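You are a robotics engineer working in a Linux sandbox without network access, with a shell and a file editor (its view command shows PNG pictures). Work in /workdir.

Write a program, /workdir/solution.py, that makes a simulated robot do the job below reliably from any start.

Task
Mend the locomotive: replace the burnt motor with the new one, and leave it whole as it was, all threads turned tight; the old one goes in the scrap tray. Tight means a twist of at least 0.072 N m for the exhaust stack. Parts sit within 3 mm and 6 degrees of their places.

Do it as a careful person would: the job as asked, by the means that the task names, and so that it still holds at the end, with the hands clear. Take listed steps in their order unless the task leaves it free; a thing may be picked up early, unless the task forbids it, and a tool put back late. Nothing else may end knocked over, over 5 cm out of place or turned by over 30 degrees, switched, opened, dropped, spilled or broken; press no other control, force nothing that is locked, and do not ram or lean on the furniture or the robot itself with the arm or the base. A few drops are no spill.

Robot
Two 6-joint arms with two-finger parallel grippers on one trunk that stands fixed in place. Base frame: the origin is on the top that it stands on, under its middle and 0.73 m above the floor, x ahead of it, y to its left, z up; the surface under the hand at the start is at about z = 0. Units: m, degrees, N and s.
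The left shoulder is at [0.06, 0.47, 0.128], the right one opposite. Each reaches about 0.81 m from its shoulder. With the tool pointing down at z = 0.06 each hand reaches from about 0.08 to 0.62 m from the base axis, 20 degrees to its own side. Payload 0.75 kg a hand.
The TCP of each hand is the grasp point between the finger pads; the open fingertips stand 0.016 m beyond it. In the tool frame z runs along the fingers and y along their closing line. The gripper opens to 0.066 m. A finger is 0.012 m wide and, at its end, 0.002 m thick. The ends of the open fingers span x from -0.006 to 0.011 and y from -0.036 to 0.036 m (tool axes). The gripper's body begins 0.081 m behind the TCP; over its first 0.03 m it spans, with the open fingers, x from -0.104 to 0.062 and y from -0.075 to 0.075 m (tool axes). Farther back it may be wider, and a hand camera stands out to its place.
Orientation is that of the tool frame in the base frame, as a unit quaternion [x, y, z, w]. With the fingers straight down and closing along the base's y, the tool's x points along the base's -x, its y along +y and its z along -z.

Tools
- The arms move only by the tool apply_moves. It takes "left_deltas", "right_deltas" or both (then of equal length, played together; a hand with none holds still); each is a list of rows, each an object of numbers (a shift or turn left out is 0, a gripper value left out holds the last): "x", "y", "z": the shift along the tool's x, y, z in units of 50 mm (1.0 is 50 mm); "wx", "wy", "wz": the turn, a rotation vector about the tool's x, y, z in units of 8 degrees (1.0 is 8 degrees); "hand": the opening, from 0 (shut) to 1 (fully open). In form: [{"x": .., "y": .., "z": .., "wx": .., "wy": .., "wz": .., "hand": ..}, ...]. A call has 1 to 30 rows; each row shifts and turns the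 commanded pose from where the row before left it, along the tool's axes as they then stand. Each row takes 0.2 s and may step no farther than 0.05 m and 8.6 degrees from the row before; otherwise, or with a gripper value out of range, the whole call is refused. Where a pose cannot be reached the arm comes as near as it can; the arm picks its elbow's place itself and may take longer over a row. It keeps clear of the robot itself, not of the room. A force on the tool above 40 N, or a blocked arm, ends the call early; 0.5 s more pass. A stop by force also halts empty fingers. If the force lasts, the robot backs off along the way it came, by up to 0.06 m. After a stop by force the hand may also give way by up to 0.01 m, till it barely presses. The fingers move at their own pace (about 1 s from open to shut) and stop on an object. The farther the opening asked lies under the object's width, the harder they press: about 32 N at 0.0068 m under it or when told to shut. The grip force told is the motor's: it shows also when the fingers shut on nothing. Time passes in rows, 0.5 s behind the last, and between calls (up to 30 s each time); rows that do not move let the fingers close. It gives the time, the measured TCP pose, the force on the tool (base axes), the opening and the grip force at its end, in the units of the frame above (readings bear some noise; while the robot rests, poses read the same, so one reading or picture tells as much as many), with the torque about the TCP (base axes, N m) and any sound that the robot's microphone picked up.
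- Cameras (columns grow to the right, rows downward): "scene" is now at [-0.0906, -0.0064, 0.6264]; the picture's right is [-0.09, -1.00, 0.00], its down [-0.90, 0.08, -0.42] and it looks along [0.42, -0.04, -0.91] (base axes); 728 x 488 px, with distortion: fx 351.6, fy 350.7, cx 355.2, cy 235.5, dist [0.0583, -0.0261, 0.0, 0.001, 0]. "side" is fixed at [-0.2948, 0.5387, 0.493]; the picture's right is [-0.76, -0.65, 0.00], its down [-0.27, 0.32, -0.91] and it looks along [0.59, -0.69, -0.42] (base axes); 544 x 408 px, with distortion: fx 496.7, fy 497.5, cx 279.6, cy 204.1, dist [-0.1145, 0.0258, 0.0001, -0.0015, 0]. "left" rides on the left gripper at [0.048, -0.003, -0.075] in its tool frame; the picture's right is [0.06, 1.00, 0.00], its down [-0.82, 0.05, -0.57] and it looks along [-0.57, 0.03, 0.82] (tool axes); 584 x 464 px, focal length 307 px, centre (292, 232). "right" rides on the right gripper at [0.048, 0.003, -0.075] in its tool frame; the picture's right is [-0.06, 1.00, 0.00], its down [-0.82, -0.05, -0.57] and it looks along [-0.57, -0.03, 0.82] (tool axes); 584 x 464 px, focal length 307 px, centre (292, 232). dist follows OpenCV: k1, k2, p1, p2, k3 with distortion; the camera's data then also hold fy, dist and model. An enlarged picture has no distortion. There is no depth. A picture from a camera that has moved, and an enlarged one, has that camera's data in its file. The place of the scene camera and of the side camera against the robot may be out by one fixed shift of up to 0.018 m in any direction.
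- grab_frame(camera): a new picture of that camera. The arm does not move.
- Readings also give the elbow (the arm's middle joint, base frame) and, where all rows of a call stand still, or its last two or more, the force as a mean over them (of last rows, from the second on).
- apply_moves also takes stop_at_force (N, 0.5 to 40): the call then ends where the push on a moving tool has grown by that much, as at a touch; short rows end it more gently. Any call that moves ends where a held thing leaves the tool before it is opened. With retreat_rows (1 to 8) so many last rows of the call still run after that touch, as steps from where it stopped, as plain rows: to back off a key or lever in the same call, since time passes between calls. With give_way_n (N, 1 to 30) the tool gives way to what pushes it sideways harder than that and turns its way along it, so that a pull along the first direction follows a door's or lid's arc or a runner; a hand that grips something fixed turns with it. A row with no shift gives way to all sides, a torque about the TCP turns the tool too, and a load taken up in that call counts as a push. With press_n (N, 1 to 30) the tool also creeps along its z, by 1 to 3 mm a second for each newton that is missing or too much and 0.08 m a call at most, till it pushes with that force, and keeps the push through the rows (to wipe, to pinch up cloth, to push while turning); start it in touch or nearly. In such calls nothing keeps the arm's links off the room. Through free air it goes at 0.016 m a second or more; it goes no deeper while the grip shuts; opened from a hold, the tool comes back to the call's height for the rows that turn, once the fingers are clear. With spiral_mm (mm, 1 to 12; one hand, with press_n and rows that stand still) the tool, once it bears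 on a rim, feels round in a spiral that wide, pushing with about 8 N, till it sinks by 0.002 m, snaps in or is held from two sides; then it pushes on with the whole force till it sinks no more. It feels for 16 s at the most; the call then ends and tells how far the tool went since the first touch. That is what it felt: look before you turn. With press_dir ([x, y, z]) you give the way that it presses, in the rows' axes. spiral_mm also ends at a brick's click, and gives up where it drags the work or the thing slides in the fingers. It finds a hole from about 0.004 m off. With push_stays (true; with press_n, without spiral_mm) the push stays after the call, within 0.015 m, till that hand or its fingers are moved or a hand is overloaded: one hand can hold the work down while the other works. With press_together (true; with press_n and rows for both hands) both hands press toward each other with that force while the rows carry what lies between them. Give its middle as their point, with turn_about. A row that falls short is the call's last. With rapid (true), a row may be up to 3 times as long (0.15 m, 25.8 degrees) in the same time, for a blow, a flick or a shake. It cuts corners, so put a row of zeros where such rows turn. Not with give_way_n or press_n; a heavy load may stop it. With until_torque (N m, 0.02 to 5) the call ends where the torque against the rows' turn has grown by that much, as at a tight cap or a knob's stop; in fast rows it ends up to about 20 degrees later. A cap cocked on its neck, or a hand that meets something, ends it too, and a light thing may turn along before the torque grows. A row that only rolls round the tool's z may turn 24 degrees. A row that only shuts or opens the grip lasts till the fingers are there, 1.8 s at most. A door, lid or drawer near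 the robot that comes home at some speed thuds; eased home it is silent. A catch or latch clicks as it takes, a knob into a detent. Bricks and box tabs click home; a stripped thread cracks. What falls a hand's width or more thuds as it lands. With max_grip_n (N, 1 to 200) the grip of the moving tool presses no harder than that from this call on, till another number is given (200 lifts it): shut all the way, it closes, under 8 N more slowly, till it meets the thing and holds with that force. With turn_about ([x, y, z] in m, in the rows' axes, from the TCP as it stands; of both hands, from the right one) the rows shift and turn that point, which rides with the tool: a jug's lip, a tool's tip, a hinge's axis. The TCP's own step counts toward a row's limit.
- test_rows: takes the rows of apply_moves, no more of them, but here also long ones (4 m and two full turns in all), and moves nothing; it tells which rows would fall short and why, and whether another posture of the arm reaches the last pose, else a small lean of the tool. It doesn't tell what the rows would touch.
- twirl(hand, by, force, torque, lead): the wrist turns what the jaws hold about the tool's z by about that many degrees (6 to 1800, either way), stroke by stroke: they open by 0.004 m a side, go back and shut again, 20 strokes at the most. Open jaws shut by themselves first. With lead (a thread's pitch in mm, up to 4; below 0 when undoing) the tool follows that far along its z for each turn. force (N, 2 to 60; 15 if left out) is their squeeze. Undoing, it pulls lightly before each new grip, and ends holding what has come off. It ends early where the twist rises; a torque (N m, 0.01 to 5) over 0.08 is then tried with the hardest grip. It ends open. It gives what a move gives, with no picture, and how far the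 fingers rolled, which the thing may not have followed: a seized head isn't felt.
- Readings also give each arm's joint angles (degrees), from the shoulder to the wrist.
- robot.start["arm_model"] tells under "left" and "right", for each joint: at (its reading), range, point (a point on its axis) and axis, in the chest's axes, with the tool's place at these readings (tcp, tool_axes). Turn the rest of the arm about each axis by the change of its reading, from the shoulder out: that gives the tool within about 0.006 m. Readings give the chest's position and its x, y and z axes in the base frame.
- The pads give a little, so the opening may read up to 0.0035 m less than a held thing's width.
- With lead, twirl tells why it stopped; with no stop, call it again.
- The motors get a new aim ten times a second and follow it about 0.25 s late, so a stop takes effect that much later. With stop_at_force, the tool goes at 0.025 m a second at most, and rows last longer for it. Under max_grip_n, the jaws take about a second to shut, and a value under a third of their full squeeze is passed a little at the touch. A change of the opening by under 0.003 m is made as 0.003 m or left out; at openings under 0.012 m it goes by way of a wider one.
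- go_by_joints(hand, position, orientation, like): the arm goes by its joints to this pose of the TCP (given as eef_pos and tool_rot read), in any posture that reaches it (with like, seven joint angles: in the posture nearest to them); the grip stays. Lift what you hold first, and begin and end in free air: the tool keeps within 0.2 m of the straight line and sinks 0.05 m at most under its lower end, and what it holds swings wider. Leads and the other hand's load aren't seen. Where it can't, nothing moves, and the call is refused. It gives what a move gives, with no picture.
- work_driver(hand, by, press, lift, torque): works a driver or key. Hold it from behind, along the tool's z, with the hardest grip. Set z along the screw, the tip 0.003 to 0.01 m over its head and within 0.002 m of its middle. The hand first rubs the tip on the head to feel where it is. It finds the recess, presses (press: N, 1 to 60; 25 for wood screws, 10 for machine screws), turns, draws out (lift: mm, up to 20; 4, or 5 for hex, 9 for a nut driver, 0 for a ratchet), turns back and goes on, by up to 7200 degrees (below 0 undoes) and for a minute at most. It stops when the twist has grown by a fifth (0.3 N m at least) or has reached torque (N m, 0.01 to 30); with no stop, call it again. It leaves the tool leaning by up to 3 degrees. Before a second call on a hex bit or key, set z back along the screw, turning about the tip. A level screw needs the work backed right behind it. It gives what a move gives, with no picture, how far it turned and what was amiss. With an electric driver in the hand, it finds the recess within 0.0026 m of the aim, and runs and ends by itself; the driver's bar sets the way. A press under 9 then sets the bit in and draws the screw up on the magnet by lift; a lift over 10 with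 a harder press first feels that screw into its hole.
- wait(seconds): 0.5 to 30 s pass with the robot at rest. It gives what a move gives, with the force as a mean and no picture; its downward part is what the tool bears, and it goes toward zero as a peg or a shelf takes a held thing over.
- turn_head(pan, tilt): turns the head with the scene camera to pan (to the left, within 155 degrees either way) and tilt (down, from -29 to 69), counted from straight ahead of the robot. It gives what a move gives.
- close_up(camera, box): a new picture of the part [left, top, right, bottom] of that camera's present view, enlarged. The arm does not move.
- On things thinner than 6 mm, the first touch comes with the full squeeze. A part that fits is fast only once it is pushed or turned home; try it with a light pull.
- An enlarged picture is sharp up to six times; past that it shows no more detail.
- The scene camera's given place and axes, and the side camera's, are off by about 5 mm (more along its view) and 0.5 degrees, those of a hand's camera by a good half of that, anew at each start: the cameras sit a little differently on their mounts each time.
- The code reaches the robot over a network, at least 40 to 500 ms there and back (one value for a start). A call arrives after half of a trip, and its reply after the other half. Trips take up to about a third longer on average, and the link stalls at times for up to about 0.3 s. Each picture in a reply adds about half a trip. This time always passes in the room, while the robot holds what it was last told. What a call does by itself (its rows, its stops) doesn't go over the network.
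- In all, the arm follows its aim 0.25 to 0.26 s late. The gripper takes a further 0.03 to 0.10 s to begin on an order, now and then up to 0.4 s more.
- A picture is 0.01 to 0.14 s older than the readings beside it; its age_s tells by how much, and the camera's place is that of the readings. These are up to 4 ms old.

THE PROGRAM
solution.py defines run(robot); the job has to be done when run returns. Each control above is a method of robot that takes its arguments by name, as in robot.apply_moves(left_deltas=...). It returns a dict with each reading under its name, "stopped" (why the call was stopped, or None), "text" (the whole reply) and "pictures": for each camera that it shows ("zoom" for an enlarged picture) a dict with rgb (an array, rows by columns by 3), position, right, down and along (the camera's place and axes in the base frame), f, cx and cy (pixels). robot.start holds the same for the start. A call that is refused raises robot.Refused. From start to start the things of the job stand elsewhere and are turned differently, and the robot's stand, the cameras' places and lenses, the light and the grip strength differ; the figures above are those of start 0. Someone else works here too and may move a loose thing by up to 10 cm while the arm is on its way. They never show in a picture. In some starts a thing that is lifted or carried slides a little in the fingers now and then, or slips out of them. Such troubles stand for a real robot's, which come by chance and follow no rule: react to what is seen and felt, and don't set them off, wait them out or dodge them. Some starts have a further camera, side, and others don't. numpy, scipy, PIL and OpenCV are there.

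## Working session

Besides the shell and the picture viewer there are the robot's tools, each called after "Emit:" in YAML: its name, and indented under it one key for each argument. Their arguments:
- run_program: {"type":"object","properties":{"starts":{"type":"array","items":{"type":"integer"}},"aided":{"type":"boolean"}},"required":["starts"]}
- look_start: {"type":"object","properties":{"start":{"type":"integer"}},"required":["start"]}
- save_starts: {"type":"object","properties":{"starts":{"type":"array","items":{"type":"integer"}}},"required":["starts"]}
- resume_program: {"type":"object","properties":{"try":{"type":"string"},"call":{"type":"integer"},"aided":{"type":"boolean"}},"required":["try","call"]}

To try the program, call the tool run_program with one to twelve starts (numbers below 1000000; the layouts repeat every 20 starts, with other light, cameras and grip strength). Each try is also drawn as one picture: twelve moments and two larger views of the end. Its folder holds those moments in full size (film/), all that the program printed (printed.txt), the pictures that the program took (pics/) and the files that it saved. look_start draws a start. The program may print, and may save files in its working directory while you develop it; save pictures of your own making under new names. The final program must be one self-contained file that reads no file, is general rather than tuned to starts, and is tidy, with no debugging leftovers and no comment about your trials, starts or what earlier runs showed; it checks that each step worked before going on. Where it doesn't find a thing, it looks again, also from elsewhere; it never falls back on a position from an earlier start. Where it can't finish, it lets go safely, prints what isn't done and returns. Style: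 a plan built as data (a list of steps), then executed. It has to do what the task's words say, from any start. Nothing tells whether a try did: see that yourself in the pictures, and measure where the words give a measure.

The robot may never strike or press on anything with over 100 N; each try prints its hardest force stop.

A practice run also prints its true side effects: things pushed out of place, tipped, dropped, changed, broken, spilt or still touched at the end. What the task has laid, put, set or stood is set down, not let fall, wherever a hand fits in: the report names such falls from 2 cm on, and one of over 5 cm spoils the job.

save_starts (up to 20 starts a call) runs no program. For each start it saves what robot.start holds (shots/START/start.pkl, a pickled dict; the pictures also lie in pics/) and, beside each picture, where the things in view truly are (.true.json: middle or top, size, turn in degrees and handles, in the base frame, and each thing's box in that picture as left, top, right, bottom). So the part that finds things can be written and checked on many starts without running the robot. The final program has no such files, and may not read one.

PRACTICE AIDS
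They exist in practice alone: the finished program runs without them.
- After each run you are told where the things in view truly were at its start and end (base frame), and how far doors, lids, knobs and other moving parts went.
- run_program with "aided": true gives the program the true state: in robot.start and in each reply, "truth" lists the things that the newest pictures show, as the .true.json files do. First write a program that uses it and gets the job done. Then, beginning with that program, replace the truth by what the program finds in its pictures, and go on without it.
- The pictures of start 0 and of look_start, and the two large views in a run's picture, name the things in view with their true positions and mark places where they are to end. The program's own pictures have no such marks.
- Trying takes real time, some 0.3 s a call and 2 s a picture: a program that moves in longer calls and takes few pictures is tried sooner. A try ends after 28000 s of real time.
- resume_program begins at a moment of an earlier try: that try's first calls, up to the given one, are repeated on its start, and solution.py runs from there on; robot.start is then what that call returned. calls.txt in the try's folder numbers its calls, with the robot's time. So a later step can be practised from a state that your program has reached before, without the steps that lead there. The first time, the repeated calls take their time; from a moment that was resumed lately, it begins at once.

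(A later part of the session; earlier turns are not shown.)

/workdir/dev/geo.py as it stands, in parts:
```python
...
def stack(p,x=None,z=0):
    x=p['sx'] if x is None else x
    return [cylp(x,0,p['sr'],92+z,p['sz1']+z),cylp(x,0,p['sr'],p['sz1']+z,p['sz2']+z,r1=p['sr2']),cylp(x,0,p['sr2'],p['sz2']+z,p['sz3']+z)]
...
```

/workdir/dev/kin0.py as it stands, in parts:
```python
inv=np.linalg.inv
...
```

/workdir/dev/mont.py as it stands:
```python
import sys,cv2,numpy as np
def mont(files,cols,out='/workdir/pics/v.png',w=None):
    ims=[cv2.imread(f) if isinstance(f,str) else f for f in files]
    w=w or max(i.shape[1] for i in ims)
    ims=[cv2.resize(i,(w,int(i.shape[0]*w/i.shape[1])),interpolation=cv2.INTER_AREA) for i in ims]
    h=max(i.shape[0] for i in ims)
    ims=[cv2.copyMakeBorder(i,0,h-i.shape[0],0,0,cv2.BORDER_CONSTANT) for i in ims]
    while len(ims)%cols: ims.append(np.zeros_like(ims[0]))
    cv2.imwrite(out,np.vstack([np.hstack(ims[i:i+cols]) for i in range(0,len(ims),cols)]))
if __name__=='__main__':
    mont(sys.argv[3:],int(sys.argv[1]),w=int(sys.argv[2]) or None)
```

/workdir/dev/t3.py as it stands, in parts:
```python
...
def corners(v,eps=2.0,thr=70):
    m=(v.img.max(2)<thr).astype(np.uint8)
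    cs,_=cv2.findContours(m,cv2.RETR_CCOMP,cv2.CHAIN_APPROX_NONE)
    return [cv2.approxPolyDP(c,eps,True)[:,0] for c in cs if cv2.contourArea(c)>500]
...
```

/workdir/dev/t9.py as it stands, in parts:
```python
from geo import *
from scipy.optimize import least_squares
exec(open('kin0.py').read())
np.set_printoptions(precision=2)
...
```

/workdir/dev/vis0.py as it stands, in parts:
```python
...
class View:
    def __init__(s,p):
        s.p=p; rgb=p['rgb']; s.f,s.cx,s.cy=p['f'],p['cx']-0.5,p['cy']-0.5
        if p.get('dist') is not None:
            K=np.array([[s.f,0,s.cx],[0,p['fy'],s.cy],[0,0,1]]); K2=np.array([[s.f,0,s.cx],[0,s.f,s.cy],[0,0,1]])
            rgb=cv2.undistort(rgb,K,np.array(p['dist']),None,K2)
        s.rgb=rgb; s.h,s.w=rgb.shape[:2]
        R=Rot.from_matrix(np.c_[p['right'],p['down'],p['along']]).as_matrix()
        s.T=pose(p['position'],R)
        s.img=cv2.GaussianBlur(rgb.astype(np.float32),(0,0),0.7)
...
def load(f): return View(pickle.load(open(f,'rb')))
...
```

```bash
mkdir -p /workdir/src; cd /workdir/src; cat > a_geom.py <<'E'
"""Mends the toy locomotive: strips it, swaps the motor and builds it up again.

Things are found by fitting wire models to the pictures. Lengths are in metres and angles in
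degrees, except that the models are drawn in millimetres and joints are held in radians.
"""
from collections import namedtuple

import cv2
import numpy as np
from numpy.linalg import inv, norm
from scipy.spatial import ConvexHull
from scipy.spatial.transform import Rotation

MM = 0.001


class Trouble(Exception):
    """A step did not work."""


# ---------------------------------------------------------------------------------- poses

def pose(place=(0, 0, 0), turn=None):
    T = np.eye(4)
    T[:3, 3] = place
    if turn is not None:
        T[:3, :3] = turn
    return T


def spin(axes, degrees):
    return Rotation.from_euler(axes, degrees, degrees=True).as_matrix()


def pointing_down(yaw):
    """The tool's axes, fingers down, with its camera looking toward the heading yaw."""
    return spin("z", yaw) @ np.diag([-1.0, 1.0, -1.0])


def twist(v):
    return pose(v[:3], Rotation.from_rotvec(v[3:]).as_matrix())


def untwist(T):
    return np.r_[T[:3, 3], Rotation.from_matrix(T[:3, :3]).as_rotvec()]


def carry(T, points):
    return np.asarray(points, float) @ T[:3, :3].T + T[:3, 3]


def shifted(T, x=0.0, y=0.0, z=0.0):
    return pose([x, y, z]) @ T


def heading(T):
    return np.degrees(np.arctan2(T[1, 0], T[0, 0]))


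def wrap(degrees):
    return (degrees + 180) % 360 - 180


def gap(A, B):
    """The distance and the angle between two poses."""
    v = untwist(inv(A) @ B)
    return norm(v[:3]), np.degrees(norm(v[3:]))


def blend(A, B, t):
    turn = Rotation.from_matrix(A[:3, :3].T @ B[:3, :3]).as_rotvec()
    return pose(A[:3, 3] + t * (B[:3, 3] - A[:3, 3]), A[:3, :3] @ Rotation.from_rotvec(t * turn).as_matrix())


def spread(xy, z, tilt, yaw):
    """How unsure a pose is, from millimetres and degrees."""
    return np.r_[np.array([xy, xy, z]) * MM, np.radians([tilt, tilt, yaw])]


E
cat > b_shape.py <<'E'
# --------------------------------------------------------------------------------- models

def box(x0, x1, y0, y1, z0, z1):
    return np.array([[x, y, z] for x in (x0, x1) for y in (y0, y1) for z in (z0, z1)], float)


def lathe(x, *rings, sides=24):
    """An upright solid of revolution at x, from (radius, z) rings."""
    a = np.arange(sides) * 2 * np.pi / sides
    return np.vstack([np.c_[x + r * np.cos(a), r * np.sin(a), np.full(sides, z)] for r, z in rings])


def prism(x0, x1, outline):
    return np.array([[x, y, z] for x in (x0, x1) for y, z in outline], float)


def both_sides(points):
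    return [points, points * [1, -1, 1]]


class Shape:
    """A rigid thing: (colour, corners) of convex solids, and lines. A solid without a colour only hides."""

    def __init__(self, solids, lines=()):
        self.corners = np.vstack([points for _, points in solids] + list(lines)) * MM
        planes, edges, first, base = [], [], [], 0
        facets, paint = [np.zeros((0, 3, 3))], []
        for colour, points in solids:
            hull = ConvexHull(points * MM)
            _, kept, face = np.unique(np.round(hull.equations * [1, 1, 1, 100], 4) + 0.0, axis=0,
                                      return_index=True, return_inverse=True)
            face = face.ravel() + len(planes)
            first.append(len(planes))
            planes.extend(hull.equations[kept])
            if colour:
                facets.append(hull.points[hull.simplices])
                paint += [colour] * len(face)
                edges += [(*np.delete(hull.simplices[i], j) + base, face[i], face[k])
                          for (i, j), k in np.ndenumerate(hull.neighbors) if k > i and face[k] != face[i]]
            base += len(points)
        for points in lines:
            edges += [(base + i, base + i + 1, -1, -1) for i in range(len(points) - 1)]
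            base += len(points)
        self.planes, self.first = np.reshape(planes, (-1, 4)), first
        self.edges = np.array(edges, int).reshape(-1, 4)
        normals = np.vstack([self.planes[:, :3], [0, 0, 0]])
        self.sharp = (normals[self.edges[:, 2]] * normals[self.edges[:, 3]]).sum(1) < np.cos(np.radians(28))
        self.facets, self.paint = np.vstack(facets), np.array(paint)
        self.middle = (self.corners.min(0) + self.corners.max(0)) / 2

    def hides(self, eye, points, margin=-0.15 * MM):
        """Which of the points lie behind the shape, seen from the eye."""
        if not self.first:
            return np.zeros(len(points), bool)
        height = self.planes[:, :3] @ eye + self.planes[:, 3] - margin
        rate = (points - eye) @ self.planes[:, :3].T + 1e-12
        t = -height / rate
        enter = np.maximum.reduceat(np.where(rate < 0, t, 0), self.first, axis=1)
        leave = np.minimum.reduceat(np.where(rate > 0, t, 1), self.first, axis=1)
        return (np.maximum(enter, 0) < np.minimum(leave, 1)).any(1)

    def edge_points(self, eye, step):
        """Points and directions on the edges that face the eye, about step radians apart."""
        front = np.r_[self.planes[:, :3] @ eye + self.planes[:, 3] > 0, True]
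        a, b = front[self.edges[:, 2]], front[self.edges[:, 3]]
        edges = self.edges[(a != b) | (a & b & self.sharp)]
        A, B = self.corners[edges[:, 0]], self.corners[edges[:, 1]]
        length = norm(unit(A - eye) - unit(B - eye), axis=1) / step + 1e-9
        ends = np.cumsum(length)
        u = np.arange(0.5, length.sum())
        k = np.searchsorted(ends, u)
        return B[k] + (A - B)[k] * ((ends[k] - u) / length[k])[:, None], unit(B - A)[k]

    def face_points(self, count):
        """Points strewn over the faces, with their colours."""
        rng = np.random.default_rng(0)
        area = norm(np.cross(self.facets[:, 1] - self.facets[:, 0], self.facets[:, 2] - self.facets[:, 0]), axis=1)
        k = rng.choice(len(area), count, p=area / area.sum())
        return np.einsum("ij,ijk->ik", rng.dirichlet([1, 1, 1], count), self.facets[k]), self.paint[k]


def unit(v):
    return v / (norm(v, axis=-1, keepdims=True) + 1e-12)


E
cat > c_vision.py <<'E'
# --------------------------------------------------------------------------------- vision

Fit = namedtuple("Fit", "pose score colour seen")
WAYS = 12


def ramp(x, low, high):
    return np.clip((x - low) / (high - low), 0, 1)


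class View:
    """One picture. camera is its pose in the base frame; screens are (shape, pose, margin) in the way."""

    def __init__(self, picture, camera=None):
        rgb, self.f = picture["rgb"], picture["f"]
        self.centre = np.array([picture["cx"], picture["cy"]]) - 0.5
        if picture.get("dist") is not None:
            K = np.array([[self.f, 0, self.centre[0]], [0, self.f, self.centre[1]], [0, 0, 1]])
            lens = K.copy()
            lens[1, 1] = picture["fy"]
            rgb = cv2.undistort(rgb, lens, np.array(picture["dist"]), None, K)
        self.camera = told_camera(picture) if camera is None else camera
        self.rgb, self.size = rgb, np.array(rgb.shape[1::-1])
        self.image = cv2.GaussianBlur(rgb.astype(np.float32), (0, 0), 0.7)
        self.screens, self.maps = [], {}

    def project(self, points):
        return self.pixels(carry(inv(self.camera), points))

    def pixels(self, local):
        return local[..., :2] / np.maximum(local[..., 2:], MM) * self.f + self.centre

    def on_level(self, pixel, z):
        """Where the ray through a pixel meets the level z."""
        ray = self.camera[:3, :3] @ np.r_[(np.asarray(pixel) - self.centre) / self.f, 1]
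        return self.camera[:3, 3] + ray * (z - self.camera[2, 3]) / ray[2]

    def shows(self, shape, T, points):
        """Which points of the shape at T are in the picture and in plain sight."""
        world = carry(T, points)
        pixel = self.project(world)
        ok = ((pixel > 3) & (pixel < self.size - 4)).all(1)
        for other, at, margin in [(shape, T, -0.15 * MM)] + self.screens:
            back = inv(at)
            ok[ok] = ~other.hides(carry(back, self.camera[:3, 3]), carry(back, world[ok]), margin)
        return ok

    def outline(self, shape, T, step=4.0):
        points, ways = shape.edge_points(carry(inv(T), self.camera[:3, 3]), step / self.f)
        ok = self.shows(shape, T, points)
        return points[ok], ways[ok], len(ok)

    def colour(self, name):
        """How much each pixel looks like a named colour, 0 to 1."""
        if name not in self.maps:
            r, g, b = cv2.split(cv2.GaussianBlur(self.image, (0, 0), 1.0) + 6)
            self.maps[name] = COLOURS[name](r, g, b).astype(np.float32)
        return self.maps[name]

    def edge_distance(self):
        """For each of a dozen directions, how far each pixel is from an edge that runs that way."""
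        if "edges" not in self.maps:
            image = cv2.GaussianBlur(self.image, (0, 0), 0.7)
            level = cv2.GaussianBlur(norm(image, axis=2), (0, 0), 1.5) + 60
            dx, dy = (cv2.Sobel(image, cv2.CV_32F, *d) / 8 / level[..., None] for d in ((1, 0), (0, 1)))
            xx, yy, xy = (dx * dx).sum(2), (dy * dy).sum(2), (dx * dy).sum(2)
            angle, strength = 0.5 * np.arctan2(2 * xy, xx - yy), np.sqrt(xx + yy) * 10000
            found = cv2.Canny((strength * np.cos(angle)).astype(np.int16), (strength * np.sin(angle)).astype(np.int16),
                              200, 380, L2gradient=True) > 0
            turn = angle / np.pi * WAYS
            self.maps["edges"] = np.stack([cv2.distanceTransform(
                (~(found & (abs((turn - k + WAYS / 2) % WAYS - WAYS / 2) < 1.1))).astype(np.uint8), cv2.DIST_L2, 3)
                for k in range(WAYS)]).clip(0, 99)
        return self.maps["edges"]

    def nearest_edges(self, pixel, normal, reach):
        """How far along each normal the likeliest edge lies, and how clear it is."""
        offset = np.arange(-reach - 1, reach + 1.01, 0.5)
        along = normal[:, ::-1] * [1, -1]
        profile = 0
        for k in range(-2, 3):
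            at = ((pixel + k * along)[:, None] + offset[:, None] * normal[:, None]).astype(np.float32)
            profile = profile + cv2.remap(self.image, at, None, cv2.INTER_LINEAR, borderMode=cv2.BORDER_REPLICATE) / 5
        slope, offset = norm(profile[:, 2:] - profile[:, :-2], axis=2), offset[1:-1]
        contrast = slope / (norm(profile[:, 1:-1], axis=2) + 60)
        peak = (slope[:, 1:-1] >= slope[:, :-2]) & (slope[:, 1:-1] > slope[:, 2:])
        merit = peak * np.minimum(contrast[:, 1:-1], 0.08) * np.exp(-0.5 * (offset[1:-1] / (0.6 * reach)) ** 2)
        row, i = np.arange(len(pixel)), merit.argmax(1) + 1
        a, b, c = slope[row, i - 1], slope[row, i], slope[row, i + 1]
        fine = 0.5 * np.clip(0.5 * (a - c) / np.minimum(a - 2 * b + c, -1e-6), -1, 1)
        return offset[i] + fine, ramp(contrast[row, i], 0.015, 0.055) * peak.any(1)

    def painted(self, shape, T, count=900):
        """Points on the faces in sight, by colour."""
        if not len(shape.paint):
            return {}
        points, paint = shape.face_points(count)
        ok = self.shows(shape, T, points)
        return {name: points[ok & (paint == name)] for name in COLOURS if (ok & (paint == name)).any()}

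    def colour_match(self, painted, local):
        """The share of the painted points that show their colour, for each pose in the camera's frame."""
        total, count = np.zeros(len(local)), 0
        for name, points in painted.items():
            pixel = self.pixels(points @ local[:, :3, :3].transpose(0, 2, 1) + local[:, None, :3, 3])
            u, v = np.clip(pixel.round().astype(int), 0, self.size - 1).transpose(2, 0, 1)
            total += self.colour(name)[v, u].sum(1)
            count += len(points)
        return total / count if count else total + 1

    def refine(self, shape, T, guess, unsure, reaches=(6, 4, 3, 2, 2)):
        """Pulls the shape's edges onto those of the picture, from T on and not far from the guess."""
        pivot = pose(carry(guess, shape.middle))
        to_camera, firm = inv(self.camera), 1 / unsure ** 2
        for reach in reaches:
            points, ways, wanted = self.outline(shape, T)
            if len(points) < 12:
                return Fit(T, 0.0, 0.0, 0.0)
            pixel = self.project(carry(T, points))
            normal = unit(self.project(carry(T, points + 0.1 * MM * ways)) - pixel)[:, ::-1] * [-1, 1]
            offset, clear = self.nearest_edges(pixel, normal, reach)
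            target = pixel + offset[:, None] * normal
            for k in range(5):
                world = carry(T, points)
                local = carry(to_camera, world)
                miss = ((self.pixels(local) - target) * normal).sum(1)
                pull = np.c_[normal, -(normal * local[:, :2]).sum(1) / local[:, 2]] * self.f / local[:, 2:]
                pull = pull @ to_camera[:3, :3]
                J = np.c_[pull, np.cross(world - pivot[:3, 3], pull)]
                scale = max(0.6, 0.35 * reach * 0.8 ** k)
                weight = clear / (1 + (miss / scale) ** 2) ** 2 / (8 * scale ** 2)
                strayed = untwist(inv(pivot) @ T @ inv(guess) @ pivot)
                step = np.linalg.solve(J.T @ (J * weight[:, None]) + np.diag(firm), J.T @ (weight * miss) + firm * strayed)
                T = pivot @ twist(-step) @ inv(pivot) @ T
        colour = self.colour_match(self.painted(shape, T), (to_camera @ T)[None])[0]
        return Fit(T, np.mean((clear > 0.3) & (abs(miss) < 1)), colour, len(points) / wanted)

    def rough_places(self, shape, guess, unsure, keep):
        """A few likely poses round the guess, by a search that narrows from coarse to fine."""
        points, ways, _ = self.outline(shape, guess, 3.0)
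        if len(points) < 12:
            return []
        thin = np.linspace(0, len(points) - 1, min(len(points), 180)).astype(int)
        points, ways = points[thin], ways[thin]
        painted = self.painted(shape, guess, 250)
        pivot = pose(carry(guess, shape.middle))
        before, after = inv(self.camera) @ pivot, inv(pivot) @ guess
        distance, rng = self.edge_distance(), np.random.default_rng(0)
        depth, radius = norm(before[:3, 3]), norm(points - shape.middle, axis=1).mean()
        per_pixel = depth / self.f * np.r_[1, 1, 1, np.full(3, 1 / radius)]
        per_pixel[2] *= min(3, depth / radius)
        trials = np.vstack([np.zeros(6), rng.normal(size=(3000, 6)) * unsure])
        blur = np.clip(np.sort(unsure / per_pixel)[-2] * 0.4, 3, 16)
        while True:
            moves = np.tile(np.eye(4), (len(trials), 1, 1))
            moves[:, :3, :3], moves[:, :3, 3] = Rotation.from_rotvec(trials[:, 3:]).as_matrix(), trials[:, :3]
            local = before @ moves @ after
            turn = local[:, :3, :3].transpose(0, 2, 1).astype(np.float32)
            at = points.astype(np.float32) @ turn + local[:, None, :3, 3].astype(np.float32)
            along = ways.astype(np.float32) @ turn
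            run = along[..., :2] * at[..., 2:] - at[..., :2] * along[..., 2:]
            way = np.round(np.arctan2(run[..., 0], -run[..., 1]) / np.pi * WAYS).astype(int) % WAYS
            u, v = np.clip(self.pixels(at).round().astype(int), 0, self.size - 1).transpose(2, 0, 1)
            merit = (1 / (1 + (distance[way, v, u] / blur) ** 2)).mean(1) + 0.6 * self.colour_match(painted, local)
            merit -= 0.002 * ((trials / unsure) ** 2).sum(1)
            order, best = np.argsort(-merit), []
            while len(order) and len(best) < (keep if blur <= 2 else 20):
                best.append(trials[order[0]])
                order = order[norm((trials[order] - best[-1]) / per_pixel, axis=1) > 1.5 * blur]
            if blur <= 2:
                return [pivot @ twist(v) @ after for v in best]
            jitter = np.minimum(per_pixel * blur * 0.6, unsure * 0.5)
            trials = np.vstack([best, np.repeat(best, 60, 0) + rng.normal(size=(60 * len(best), 6)) * jitter])
            blur = max(2, blur * 0.7)

    def locate(self, shape, guess, unsure, keep=4):
        """The best fit of the shape near the guess; unsure is along and about the base's axes."""
        fits = [self.refine(shape, T, guess, unsure) for T in [guess] + self.rough_places(shape, guess, unsure, keep)]
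        return max(fits, key=merit_of)


def merit_of(fit):
    return fit.score + 0.5 * fit.colour


def told_camera(picture):
    axes = np.c_[picture["right"], picture["down"], picture["along"]]
    return pose(picture["position"], Rotation.from_matrix(axes).as_matrix())


COLOURS = {
    "yellow": lambda r, g, b: ramp(b / r, 0.42, 0.27) * ramp(g / r, 0.35, 0.48) * ramp(r, 40, 70),
    "red": lambda r, g, b: ramp(g / r, 0.55, 0.38) * ramp(b / g, 0.5, 0.7) * ramp(r, 30, 50),
    "green": lambda r, g, b: ramp(g / r, 1.05, 1.3) * ramp(g / b, 1.0, 1.2),
    "blue": lambda r, g, b: ramp(b / r, 1.1, 1.4) * ramp(b / g, 1.0, 1.2),
    "pale": lambda r, g, b: ramp(b / r, 0.55, 0.7) * ramp(r, 70, 110) * ramp(b / r, 1.4, 1.2),
    "black": lambda r, g, b: ramp(r + g + b, 260, 160),
}


E
cat > e_arm.py <<'E'
# ----------------------------------------------------------------------------------- arms

JOINTS = [0, 1, 3, 4, 5, 6]
FULL_OPENING = 0.066
FRICTION_PLAY = np.radians([0.40, 2.0, 0.9, 0.38, 0.70, 0.40])
BIAS_SPREAD = np.r_[np.radians([1.0, 1.0, 1.2, 2.0, 2.0, 3.0]), np.radians([1.5, 2.0, 4.0, 4.0])]


class Link:
    """The robot and its newest readings."""

    def __init__(self, robot):
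        self.robot, self.reading = robot, robot.start

    def call(self, name, **arguments):
        try:
            reply = getattr(self.robot, name)(**arguments)
        except self.robot.Refused as refusal:
            raise Trouble(f"{name} was refused: {refusal}") from refusal
        if "left_eef_pos" in reply:
            self.reading = reply
        return reply

    def picture(self, camera, window=None):
        if window is None:
            return self.call("grab_frame", camera=camera)["pictures"][camera]
        return self.call("close_up", camera=camera, box=[float(side) for side in window])["pictures"]["zoom"]

    def framed(self, camera, points, margin):
        """A picture of just the part of the view that holds these points, given in the camera's frame."""
        whole = self.robot.start["pictures"][camera]
        size = np.array(whole["rgb"].shape[1::-1])
        depth = np.maximum(points[:, 2:], 0.02)
        pixel = points[:, :2] / depth * whole["f"] + [whole["cx"], whole["cy"]]
        pad = margin / depth * whole["f"]
        low, high = np.clip((pixel - pad).min(0), 0, size), np.clip((pixel + pad).max(0), 0, size)
        half = size / 2 * max(((high - low) / size).max(), 0.25)
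        if half[0] > 0.45 * size[0]:
            return self.picture(camera)
        middle = np.clip((low + high) / 2, half, size - half)
        return self.picture(camera, np.r_[middle - half, middle + half])


class Arm:
    """One arm: where its tool truly is, and moves that allow for the friction in its joints."""

    def __init__(self, link, side):
        self.link, self.side = link, side
        start = link.robot.start
        model, chest = start["arm_model"][side], np.array(start["chest position"]).round(3)
        self.home = np.radians(model["at"])[JOINTS]
        self.limits = np.radians(model["range"])[JOINTS]
        self.pivots, self.axes = np.array(model["point"])[JOINTS] + chest, unit(np.array(model["axis"])[JOINTS])
        self.home_tool = pose(model["tcp"] + chest, Rotation.from_matrix(np.transpose(model["tool_axes"])).as_matrix())
        self.told_mount = inv(self.home_tool) @ told_camera(start["pictures"][side])
        self.mount = self.told_mount
        self.bias = np.zeros(len(BIAS_SPREAD))
        self.play = FRICTION_PLAY.copy()
        self.q = self.home
        self.read()
        self.aim, self.lead = self.q.copy(), self.play / 2

    def __getitem__(self, name):
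        return self.link.reading[f"{self.side}_{name}"]

    @property
    def width(self):
        return self["gripper_width"]

    @property
    def tool(self):
        return self.true_tool(self.q)

    def chain(self, q):
        """The tool's pose at these joint angles, with each joint's axis and pivot."""
        T, axes, pivots = np.eye(4), [], []
        turns = Rotation.from_rotvec(self.axes * (q - self.home)[:, None]).as_matrix()
        for turn, axis, pivot in zip(turns, self.axes, self.pivots):
            axes.append(T[:3, :3] @ axis)
            pivots.append(T[:3, :3] @ pivot + T[:3, 3])
            T = T @ pose(pivot - turn @ pivot, turn)
        return T @ self.home_tool, np.array(axes), np.array(pivots)

    def bend(self, q, bias):
        """How far the joints truly stand from their readings: fixed offsets and sag under the hand's weight."""
        _, axes, pivots = self.chain(q)
        lever = np.cross(pivots[5] - pivots, axes)[:, 2]
        return bias[:6] + np.r_[0, bias[6:], 0] * lever

    def true_tool(self, q, bias=None):
        return self.chain(q + self.bend(q, self.bias if bias is None else bias))[0]

    def solve(self, target, q):
        """Joint angles near q that put the tool's reading at the target, and how far they miss it."""
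        for _ in range(40):
            T, axes, pivots = self.chain(q)
            miss = np.r_[target[:3, 3] - T[:3, 3], Rotation.from_matrix(target[:3, :3] @ T[:3, :3].T).as_rotvec()]
            if abs(miss).max() < 1e-5:
                break
            J = np.c_[np.cross(axes, T[:3, 3] - pivots), axes].T
            step = np.linalg.solve(J.T @ J + 1e-5 * np.eye(6), J.T @ miss)
            q = q + step * min(1, 0.4 / abs(step).max())
        return q, abs(miss).max()

    def joints_for(self, target, near):
        """The readings at which the tool truly is at the target, or None if it is out of reach."""
        q, miss = self.solve(target, near)
        q = q - self.bend(q - self.bend(q, self.bias), self.bias)
        inside = (q > self.limits[:, 0] + 0.03).all() and (q < self.limits[:, 1] - 0.03).all() and q[2] > 0.2
        return q if miss < 1e-3 and inside else None

    def read(self):
        told = pose(self["eef_pos"], Rotation.from_quat(self["tool_rot"]).as_matrix())
        self.q = self.solve(told, np.radians(self["joint angles"])[JOINTS])[0]

    def call(self, name, **arguments):
        reply = self.link.call(name, **arguments)
        self.read()
        return reply

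    def send(self, rows, **options):
        return self.call("apply_moves", **{f"{self.side}_deltas": rows}, **options)

    def path(self, targets, pace):
        """Joint angles along straight lines through the targets, a row apart."""
        here, path = self.tool, [self.q]
        for target in targets:
            distance, angle = gap(here, target)
            count = int(np.ceil(max(distance / pace, angle / min(7.0, 600 * pace), 1e-3)))
            for k in range(1, count + 1):
                path.append(self.joints_for(blend(here, target, k / count), path[-1]))
                if path[-1] is None:
                    raise Trouble(f"the {self.side} hand cannot reach that far")
            here = target
        return path

    def follow(self, path, rest=1, free=True, opening=None, **options):
        """Leads each joint along the path by what its friction takes, and learns that from where it ends."""
        mark, way, aims = path[0].copy(), np.zeros(6), [self.aim]
        for q, ahead in zip(path, path[1:] + path[-1:]):
            moving = abs(ahead - mark) > np.radians(0.03)
            turned = moving & (np.sign(ahead - mark) != way)
            way[moving], mark[moving] = np.sign(ahead - mark)[moving], ahead[moving]
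            lag = np.where(way > 0, self.lead, np.where(way < 0, self.lead - self.play, self.aim - path[0]))
            if q is not path[0] or turned.any():
                aims.append(q + lag)
        poses = [self.chain(q)[0] for q in aims]
        rows = [row for A, B in zip(poses, poses[1:]) for row in rows_between(A, B)] + [{"x": 0.0}] * rest
        if opening is not None:
            rows[0] = dict(rows[0], hand=float(opening / FULL_OPENING))
        for k in range(0, len(rows), 30):
            reply = self.send(rows[k:k + 30], **options)
            if reply["stopped"]:
                self.forget_aim()
                return reply["stopped"]
        before, self.aim = self.aim - path[0], aims[-1]
        if free:
            self.learn(path[0], before, way)
        return None

    def learn(self, start, lag_before, way):
        lag = self.aim - self.q
        slid = (self.q - start) * way > np.radians(0.04)
        edge = np.where(way > 0, lag, lag + self.play)
        turned_back = slid & (abs(self.q - start).max() < 0.06) & (abs(lag - lag_before) > 0.7 * self.play)
        stuck = (way != 0) & ~slid & (abs(self.q - start).max() < 0.06)
        self.play = np.where(turned_back, 0.7 * self.play + 0.3 * abs(lag - lag_before), self.play)
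        self.play = np.clip(self.play, 0.5 * FRICTION_PLAY, 1.8 * FRICTION_PLAY)
        edge = np.where(way > 0, lag, lag + self.play)
        self.lead = np.where(stuck, edge + way * 0.06 * self.play, np.where(way != 0, edge, self.lead))

    def forget_aim(self):
        """After a call that moved the arm by itself, takes the aim to be midway in the play."""
        self.aim = self.q + self.lead - self.play / 2

    def go(self, *targets, pace=0.03, within=None, tries=6, opening=None):
        """Moves through free air along straight lines, then creeps till it is within that distance."""
        stopped = self.follow(self.path(targets, pace), opening=opening)
        for _ in range(tries if within else 0):
            distance, angle = gap(self.tool, targets[-1])
            if stopped or (distance < within and angle < 600 * within):
                break
            stopped = self.follow(self.path(targets[-1:], 0.003), rest=2)
        if stopped:
            raise Trouble(f"the {self.side} hand was stopped: {stopped}")

    def open(self, opening):
        self.send([{"hand": float(opening / FULL_OPENING)}])

    def shut(self, force):
        self.send([{"hand": 0.0}, {"x": 0.0}], max_grip_n=force)

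    def view(self, points=None, margin=0.012):
        """A picture from the hand's camera, enlarged round these points of the base frame."""
        if points is None:
            picture = self.link.picture(self.side)
        else:
            picture = self.link.framed(self.side, carry(inv(self.tool @ self.mount), points), margin)
        self.q = self.solve(told_camera(picture) @ inv(self.told_mount), self.q)[0]
        view = View(picture, self.tool @ self.mount)
        view.screens = [(fingers(self.width), self.tool, 0.7 * MM)]
        return view


def rows_between(A, B):
    distance, angle = gap(A, B)
    count = int(np.ceil(max(distance / 0.048, angle / 8.3, 1e-3)))
    steps = [untwist(inv(blend(A, B, k / count)) @ blend(A, B, (k + 1) / count)) for k in range(count)]
    return [dict(zip(("x", "y", "z", "wx", "wy", "wz"), np.r_[v[:3] / 0.05, np.degrees(v[3:]) / 8].tolist()))
            for v in steps]


E
cat > d_things.py <<'E'
def fingers(width):
    """What the fingers hide from the hand's camera, in the tool's frame."""
    blade = np.array([[10.3, 0, 16.2], [0, 0, 16.2], [10.3, 2, 16.2], [0, 2, 16.2], [16.2, 16, -15], [-12, 16, -15],
                      [-23.5, 6, -48], [-23.5, 30, -48], [16, 6, -20]])
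    carriage = np.array([[16.2, 8, -15], [16.2, 17, -15], [27, 4, -50], [27, 45, -50], [0, 4, -70], [0, 45, -70],
                         [-20, 6, -45], [29, 4, -62], [29, 45, -62]])
    return Shape([(None, side) for part in (blade, carriage) for side in both_sides(part + [0, width / 2 / MM, 0])])


def finger_edges(width):
    line = np.array([[15.75, 15.95, -15], [10.05, 1.72, 16], [10.05, -0.13, 16], [0.05, -0.13, 16], [-20.55, 5.6, -40]])
    return Shape([], both_sides(line + [0, width / 2 / MM, 0]))


ROOF = [(40 * u, 111 - 7 * u * u) for u in np.linspace(-1, 1, 9)] + [(40, 102), (-40, 102)]
CHASSIS = ([("grey", box(-95, 95, -38, 38, 33.5, 38)), ("yellow", box(-92, -40, -37, 37, 38, 76.5)),
            ("pale", prism(-95, -39, ROOF))]
           + [("red", box(95 * s, 99 * s, -38, 38, 12, 38)) for s in (1, -1)]
           + [("black", box(99 * s, 108 * s, -9, 9, 20, 31)) for s in (1, -1)]
           + [("yellow", post) for x in (-92, -45) for post in both_sides(box(x, x + 5, 32, 37, 76.5, 102))])
BONNET = [("yellow", box(-62, 62, -28, 28, 0, 54))]
STACK = [("black", lathe(0, (9.7, 0), (9.7, 19), (5, 22.3))), ("black", lathe(0, (5, 22.3), (5, 36)))]


def moved(solids, x, z):
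    return [(colour, points + [x, 0, z]) for colour, points in solids]


E
cat > ../dev/hooks.py <<'E'
# ---- development hooks
import pickle, os, time, traceback
np.set_printoptions(precision=2, suppress=True, linewidth=170)
DEV = dict(calls=0, n=0)
def pr(T): return np.round(np.r_[T[:3,3]*1000,Rotation.from_matrix(T[:3,:3]).as_euler('xyz',degrees=True)],1)
def log(*a):
    print(f"[{DEV['calls']}]",*a)
_call=Link.call
def _call2(self,name,**k):
    DEV['calls']+=1
    r=_call(self,name,**k)
    if r.get('truth'): DEV['truth']=r['truth']
    if r.get('stopped'): log('STOPPED',name,r['stopped'])
    extra=[l for l in r['text'].split('\n') if not l.startswith(('left_','right_','time_s','chest','head pan','left joints','right joints','taken')) and 'times; it has' not in l and l.strip()]
    if extra: log('TEXT',name,extra)
    return r
Link.call=_call2
def truth(name):
    for t in DEV.get('truth',[]):
        if t['name']==name and 'centre' in t: return t
def overlay(v,items,z=1.5):
    im=cv2.resize(v.rgb[:,:,::-1],None,fx=z,fy=z,interpolation=cv2.INTER_CUBIC)
    for k,(m,T) in enumerate(items):
        P,_,_=v.outline(m,T,2.0); uv=(v.project(carry(T,P))+0.5)*z-0.5
        col=[(255,0,255),(255,255,0),(0,255,0),(0,0,255)][k%4]
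        for a in np.round(uv).astype(int): im[a[1],a[0]]=col
    return im
def dump(v,name,**k):
    pickle.dump(dict(rgb=v.rgb,f=v.f,centre=v.centre,camera=v.camera,screens=[(vars(s),T,m) for s,T,m in v.screens],**k),open(name+'.pkl','wb'))
    cv2.imwrite(name+'.png',v.rgb[:,:,::-1])
def mkshape(d):
    s=Shape.__new__(Shape); s.__dict__.update(d); return s
def undump(f):
    d=pickle.load(open(f,'rb')); v=View(dict(rgb=d['rgb'],f=d['f'],cx=d['centre'][0]+0.5,cy=d['centre'][1]+0.5),d['camera'])
    v.screens=[(mkshape(s),T,m) for s,T,m in d['screens']]; v.d=d
    return v
_locate=View.locate
def _locate2(self,shape,guess,unsure,**k):
    t=time.process_time(); r=_locate(self,shape,guess,unsure,**k); DEV['n']+=1
    if not DEV.get('quiet'):
        name=f"L{DEV['n']:03d}"; d=pr(inv(guess)@r.pose)
        log(f"  {name} {getattr(shape,'name','')} s={r.score:.2f} c={r.colour:.2f} v={r.seen:.2f} d={d} {time.process_time()-t:.1f}s")
        pickle.dump(dict(rgb=self.rgb,f=self.f,centre=self.centre,camera=self.camera,screens=[(vars(s),T,m) for s,T,m in self.screens],shape=vars(shape),guess=guess,unsure=unsure,fit=tuple(r)),open(name+'.pkl','wb'))
    return r
View.locate=_locate2
E
cat > ../dev/lib.py <<'E'
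import os,glob
os.environ['OMP_NUM_THREADS']='1'; os.environ['OPENBLAS_NUM_THREADS']='1'
for f in sorted(glob.glob('/workdir/src/*.py'))+['/workdir/dev/hooks.py']: exec(compile(open(f).read(),f,'exec'))
DEV['quiet']=True
from mont import mont
E
cat > ../dev/t10.py <<'E'
from lib import *
LOCO=Shape(CHASSIS+moved(BONNET,26,38)+moved(STACK,68,92))
TL=pose([0.234,-0.039,0],spin('z',-114))
for f in ['../runs/004_start12/o%d.pkl'%i for i in (0,1,2,5,6,7,8,9,10)]+['../runs/003_start12/a0.pkl']:
    p=pickle.load(open(f,'rb')); v=View(p); s=p['state']
    v.screens=[(fingers(0.066),pose(s['right_eef_pos'],Rotation.from_quat(s['right_tool_rot']).as_matrix()),0.001)]
    t=time.time(); r=v.locate(LOCO,TL,spread(15,10,2.5,4)); print(np.round(r[1:],2),pr(r.pose),round(time.time()-t,2))
class R: pass
for s in range(20):
    R.start=pickle.load(open(f'../shots/{s}/start.pkl','rb')); L=Link(R)
    for h in ('left','right'):
        a=Arm(L,h); v=View(R.start['pictures'][h],a.told_mount)
        r=v.locate(finger_edges(0.066),np.eye(4),spread(3,3,0.3,0.3)); print(s,h,round(r.score,2),pr(a.told_mount),pr(inv(r.pose)@a.told_mount)-pr(a.told_mount))
E
cd ../dev; python3 t10.py
```

```text
[0.96 0.82 0.5 ] [ 230.1  -26.     2.    -0.8    1.7 -117.1] 0.48
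[0.96 0.87 0.61] [ 233.2  -25.9    1.6   -0.5    1.9 -117.1] 0.5
[0.82 0.89 0.59] [ 234.9  -23.4    1.2   -0.4    2.2 -117.1] 0.51
[0.93 0.69 0.68] [ 241.8  -30.7    1.9   -0.5    0.2 -118.1] 0.53
[0.97 0.78 0.58] [ 230.9  -29.4    9.4   -2.2    1.7 -117.1] 0.49
[0.96 0.81 0.54] [ 226.8  -24.5    1.4   -1.1    1.9 -117.1] 0.46
[0.93 0.8  0.63] [ 217.8  -27.2   -3.2   -2.7    2.1 -115.9] 0.52
[0.88 0.86 0.59] [ 226.7  -22.4    0.4   -1.1    2.2 -117. ] 0.51
[0.92 0.9  0.65] [ 225.1  -22.7   -3.6   -1.2    2.8 -116. ] 0.49
[0.96 0.75 0.64] [ 231.2  -29.8    3.1   -0.8    1.8 -117.4] 0.38
0 left 1.0 [ 47.   -2.3 -75.3 -35.   -0.   86.7] [ 5.1  1.  -0.6  0.   0.1 -0.2]
0 right 1.0 [ 47.6   3.  -75.4 -35.   -0.1  93.5] [ 1.3 -1.1  3.1  0.1  0.   0. ]
1 left 0.97 [ 48.2  -2.4 -75.1 -35.1  -0.   86.6] [-1.6 -1.5  1.7  0.1  0.1  0.1]
1 right 1.0 [ 47.6   2.7 -75.4 -35.1  -0.   93.4] [-0.1  1.8  0.4  0.1  0.   0.3]
2 left 0.98 [ 47.   -3.4 -75.1 -35.1   0.   86.7] [-2.2  1.7  2.3  0.1  0.1  0. ]
2 right 1.0 [ 47.6   3.2 -75.4 -35.1   0.1  93.5] [ 2.6  2.5 -1.2  0.1 -0.3 -0.2]
3 left 1.0 [ 47.3  -3.7 -75.2 -35.   -0.1  86.6] [1.1 0.8 2.9 0.1 0.2 0. ]
3 right 1.0 [ 47.4   3.  -75.3 -35.   -0.1  93.5] [ 0.9 -2.2  0.8  0.1  0.   0.1]
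4 left 0.95 [ 48.3  -3.3 -75.2 -35.2  -0.   86.5] [ 2.3  0.6 -0.6  0.1  0.1  0. ]
4 right 1.0 [ 47.2   2.7 -75.4 -35.2   0.   93.3] [ 0.7 -2.1 -0.8  0.2 -0.   0.1]
5 left 1.0 [ 47.   -2.9 -74.9 -35.2   0.1  86.5] [-2.1  1.4  6.3  0.1  0.  -0.1]
5 right 1.0 [ 47.6   3.6 -75.6 -35.2   0.   93.4] [ 0.7 -2.  -2.5  0.1 -0.1  0.1]
6 left 0.99 [ 48.1  -3.4 -75.2 -35.1  -0.   86.6] [-0.2 -2.6 -0.6  0.   0.  -0.1]
6 right 0.99 [ 47.3   2.6 -75.5 -35.1  -0.   93.5] [ 0.7 -1.8 -0.3  0.3 -0.2 -0.1]
7 left 0.99 [ 47.2  -2.5 -75.2 -35.1  -0.   86.5] [-0.1  3.2  2.2  0.1  0.2  0. ]
7 right 1.0 [ 47.6   2.9 -75.2 -35.1  -0.1  93.4] [ 2.5  1.  -3.5  0.1 -0.2  0. ]
8 left 1.0 [ 48.2  -2.2 -75.2 -35.1  -0.   86.6] [ 0.7  0.5 -0.5  0.1  0.1 -0.1]
8 right 0.99 [ 47.5   2.4 -75.5 -35.1  -0.   93.4] [ 4.5  1.   2.4  0.2 -0.1  0.2]
9 left 0.98 [ 48.   -3.  -75.1 -35.2   0.   86.6] [-0.5 -4.1  3.5  0.2  0.2  0.1]
9 right 1.0 [ 47.4   2.6 -75.4 -35.1   0.   93.5] [-1.4  1.5  1.5  0.  -0.2  0. ]
10 left 0.95 [ 48.2  -2.9 -75.1 -35.2  -0.   86.6] [ 1.1  0.9 -1.3  0.1  0.2  0. ]
10 right 1.0 [ 47.2   2.5 -75.5 -35.2  -0.   93.5] [ 3.  -0.4 -1.3  0.2  0.1  0.2]
11 left 1.0 [ 46.9  -2.6 -75.3 -35.1   0.1  86.7] [ 2.1  3.   0.3  0.   0.1 -0.3]
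11 right 1.0 [ 47.7   3.  -75.5 -35.1   0.1  93.5] [ 2.4 -0.3 -1.5  0.1 -0.2  0.1]
12 left 1.0 [ 47.2  -2.3 -75.  -35.1   0.1  86.6] [ 0.4 -3.8  2.8  0.   0.1  0. ]
12 right 0.98 [ 47.9   3.3 -75.3 -35.1   0.   93.4] [-1.2 -0.5  0.3  0.1 -0.1  0. ]
13 left 0.99 [ 46.8  -2.9 -75.1 -35.2   0.   86.6] [ 4.6  1.8 -1.7  0.2  0.   0. ]
13 right 0.98 [ 47.9   3.  -75.4 -35.2   0.1  93.4] [ 0.9 -2.1  3.3  0.3  0.  -0.1]
14 left 1.0 [ 47.4  -2.1 -75.1 -35.1  -0.1  86.6] [-3.1 -0.6  7.5  0.1  0.2 -0.1]
14 right 1.0 [ 47.9   2.8 -75.5 -35.1  -0.1  93.4] [ 1.3 -0.4  3.   0.2  0.1  0.1]
15 left 0.98 [ 47.5  -3.8 -74.9 -35.    0.   86.6] [-0.7  1.   2.8  0.1  0.1  0. ]
15 right 0.97 [ 47.2   3.2 -75.6 -35.    0.   93.5] [ 3.3 -2.4 -1.1 -0.1  0.   0. ]
16 left 0.97 [ 47.9  -2.2 -75.2 -35.2  -0.   86.6] [ 3.8 -2.3 -0.7  0.2  0.   0. ]
16 right 1.0 [ 47.6   2.5 -75.4 -35.2  -0.   93.5] [ 2.3 -1.1 -2.6  0.1 -0.1  0. ]
17 left 1.0 [ 47.1  -3.5 -75.  -35.1  -0.1  86.5] [-1.1  1.7  2.5  0.2  0.2  0. ]
17 right 1.0 [ 47.6   3.4 -75.6 -35.1  -0.1  93.3] [-1.3 -0.9 -0.9  0.   0.   0.3]
18 left 1.0 [ 47.   -3.1 -75.2 -35.    0.1  86.6] [ 4.1 -0.7  1.9  0.1 -0.1 -0.2]
18 right 1.0 [ 47.5   3.1 -75.4 -35.    0.   93.4] [ 1.6 -0.5  4.2  0.1 -0.   0.2]
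19 left 0.99 [ 48.5  -2.8 -75.1 -35.1   0.   86.6] [-2.8  1.1 -1.5  0.1  0.  -0.1]
19 right 1.0 [ 47.2   2.7 -75.5 -35.1   0.   93.4] [ 4.7 -0.1 -0.8  0.1 -0.   0.2]
```

```bash
cd /workdir/dev; cat > t11.py <<'E'
from lib import *
np.set_printoptions(precision=2)
LOCO=Shape(CHASSIS+moved(BONNET,26,38)+moved(STACK,68,92))
TL=pose([0.2312,-0.0298,0.0031],spin('xyz',[-0.8,1.8,-117.4]))
C=pose([0.0475,0.0029,-0.0754],spin('xyz',[-35.08,0,93.44]))
A=[];B=[];M=[]
for f in sorted(glob.glob('../runs/003_start12/m*.pkl'))+sorted(glob.glob('../runs/003_start12/open*.pkl'))+sorted(glob.glob('../runs/004_start12/f*.pkl')):
    p=pickle.load(open(f,'rb')); v=View(p); s=p['state']; T=pose(s['right_eef_pos'],Rotation.from_quat(s['right_tool_rot']).as_matrix())
    m=untwist(inv(T)@v.camera@inv(C)); M.append(np.r_[m[:3]*1000,np.degrees(m[3:])])
    if '/m' in f:
        v.screens=[(fingers(0.066),T,0.001)]
        r=v.refine(LOCO,TL,TL,spread(15,10,2.5,4)); A.append(pr(r.pose)); B.append(pr(T@C@inv(v.camera)@r.pose))
M=np.array(M); print(M[:42].mean(0),M[:42].std(0),M[42:].mean(0),M[42:].std(0)); print(np.std(A,0),np.std(B,0)); print(M[[0,1,2,3,4,5,42,43,44,45,46,47,48,49]])
E
python3 t11.py
```

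```text
[-0.02  0.34 -0.1  -0.02 -0.08  0.01] [0.17 0.15 0.15 0.04 0.05 0.05] [ 0.56  0.35  0.33 -0.1  -0.02  0.04] [0.05 0.05 0.05 0.01 0.01 0.  ]
[0.31 0.24 0.15 0.12 0.06 0.03] [0.4  0.26 0.2  0.11 0.08 0.07]
[[ 0.21  0.29 -0.16 -0.05 -0.07 -0.08]
 [ 0.31  0.36  0.36 -0.08 -0.02  0.08]
 [-0.3   0.23 -0.25  0.02 -0.13 -0.09]
 [ 0.06  0.66 -0.12 -0.03 -0.16  0.06]
 [-0.1   0.62 -0.13 -0.   -0.02  0.05]
 [ 0.12  0.35 -0.1  -0.01 -0.08  0.04]
 [ 0.69  0.27  0.28 -0.08 -0.    0.04]
 [ 0.56  0.3   0.26 -0.11 -0.03  0.04]
 [ 0.47  0.29  0.37 -0.1  -0.02  0.04]
 [ 0.58  0.38  0.28 -0.09 -0.01  0.04]
 [ 0.57  0.4   0.37 -0.11 -0.02  0.04]
 [ 0.56  0.4   0.36 -0.11 -0.03  0.04]
 [ 0.47  0.29  0.37 -0.1  -0.02  0.04]
 [ 0.58  0.38  0.38 -0.09 -0.01  0.04]]
```

```bash
cd /workdir/src; python3 - <<'E'
s=open('e_arm.py').read()
s=s.replace("        self.q = self.solve(told_camera(picture) @ inv(self.told_mount), self.q)[0]\n","")
s=s.replace("""        self.told_mount = inv(self.home_tool) @ told_camera(start["pictures"][side])
        self.mount = self.told_mount
""","""        self.mount = inv(self.home_tool) @ told_camera(start["pictures"][side])
        self.sightings = []
""")
s=s.replace('''        edge = np.where(way > 0, lag, lag + self.play)
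        turned_back''','''        turned_back''')
s=s.replace('''

def rows_between''','''
    def find_camera(self):
        """Finds how the camera sits on its mount from where the open fingers show."""
        view = View(self.link.picture(self.side), self.mount)
        fit = view.locate(finger_edges(self.width), np.eye(4), spread(3, 3, 0.3, 0.3))
        if fit.score > 0.85:
            self.mount = inv(fit.pose) @ self.mount
        return fit.score > 0.85

    def calibrate(self, seen):
        """Learns the joints' offsets from one more sight of the same thing standing on the table."""
        self.sightings.append((self.q, inv(self.tool) @ seen))

        def misfit(x):
            stand = pose([x[-3], x[-2], 0], spin("z", heading(seen) + np.degrees(x[-1])))
            stand[:2, 3] += seen[:2, 3]
            misses = [untwist(inv(stand) @ self.true_tool(q, x[:-3]) @ T) / spread(0.5, 0.5, 0.2, 0.2)
                      for q, T in self.sightings]
            return np.concatenate(misses + [x[:-3] / BIAS_SPREAD])

        self.bias = least_squares(misfit, np.r_[self.bias, 0, 0, 0]).x[:-3]
        return self.tool @ self.sightings[-1][1]


def rows_between''')
open('e_arm.py','w').write(s)
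s=open('a_geom.py').read()
s=s.replace("from scipy.spatial import C","from scipy.optimize import least_squares\nfrom scipy.spatial import C")
open('a_geom.py','w').write(s)
E
cat >> ../dev/hooks.py <<'E'
def show(a,tag=''):
    log(tag,'t',a.link.reading['time_s'],pr(a.tool@pose(turn=np.diag([-1.,1,-1]))),'F',a['ft_force'],'Tq',a['torque'],'w',a.width,a['grip_force'],'q6',a['joint angles'][6])
_go=Arm.go
def _go2(self,*targets,**k):
    n=DEV['calls']; _go(self,*targets,**k); d=pr(inv(targets[-1])@self.tool)
    if k.get('within'): log('   go',self.side,'calls',DEV['calls']-n,'err',d)
Arm.go=_go2
E
cat > ../dev/x1.py <<'E'
def run(robot):
    link=Link(robot); a=Arm(link,'right'); DEV['truth']=robot.start['truth']
    log(os.getcwd(),os.path.exists('/workdir/dev'))
    L=truth('diesel locomotive'); TL=pose(L['centre'][:2]+[0],spin('z',L['yaw']))
    LOCO=Shape(CHASSIS+moved(BONNET,26,38)+moved(STACK,68,92))
    log(a.find_camera(),pr(a.mount))
    un=spread(15,10,2.5,4)
    for yaw in (180,130,230,90,270,180):
        B=TL@pose([0.03,0,0.21],pointing_down(yaw))@pose([0.01,0,0])
        a.go(B,within=0.001)
        v=a.view(); f=v.locate(LOCO,TL,un); un=spread(5,4,1,2)
        TL=a.calibrate(f.pose); log(pr(f.pose),pr(TL),np.degrees(a.bias))
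    pickle.dump((a.sightings,a.mount),open('sight.pkl','wb'))
    G=pose([0.068,0,0.111],pointing_down(180))
    a.go(shifted(TL@G,z=0.04),within=0.0005,opening=0.04)
    v=a.view(); f=v.locate(LOCO,TL,spread(2,2,0.5,0.5)); TL=f.pose; log(pr(TL))
    a.go(TL@G,pace=0.006,within=0.0004); show(a)
    v=a.view(); dump(v,'pre'); f=v.locate(LOCO,TL,spread(2,2,0.5,0.5))
    log(np.degrees(a.play))
    a.shut(30); show(a); dump(a.view(),'shut')
    dump(View(link.framed('scene',carry(inv(told_camera(robot.start['pictures']['scene']))@TL,LOCO.corners),0.03)),'s0')
    for k in range(4):
        r=a.call('twirl',hand='right',by=-360,force=30,lead=-1.0); show(a); dump(a.view(),f'tw{k}')
        dump(View(link.framed('scene',carry(inv(told_camera(robot.start['pictures']['scene']))@TL,LOCO.corners),0.03)),f's{k+1}')
        log(truth('exhaust stack'),truth('diesel locomotive'))
        if a.width<0.021: break
E
cat > ../dev/mk.sh <<'E'
#!/bin/bash
cd /workdir; cat src/*.py dev/hooks.py "$@" > solution.py; python3 -m py_compile solution.py
E
chmod +x ../dev/mk.sh; ../dev/mk.sh dev/x1.py
```

```text
(no output)
```

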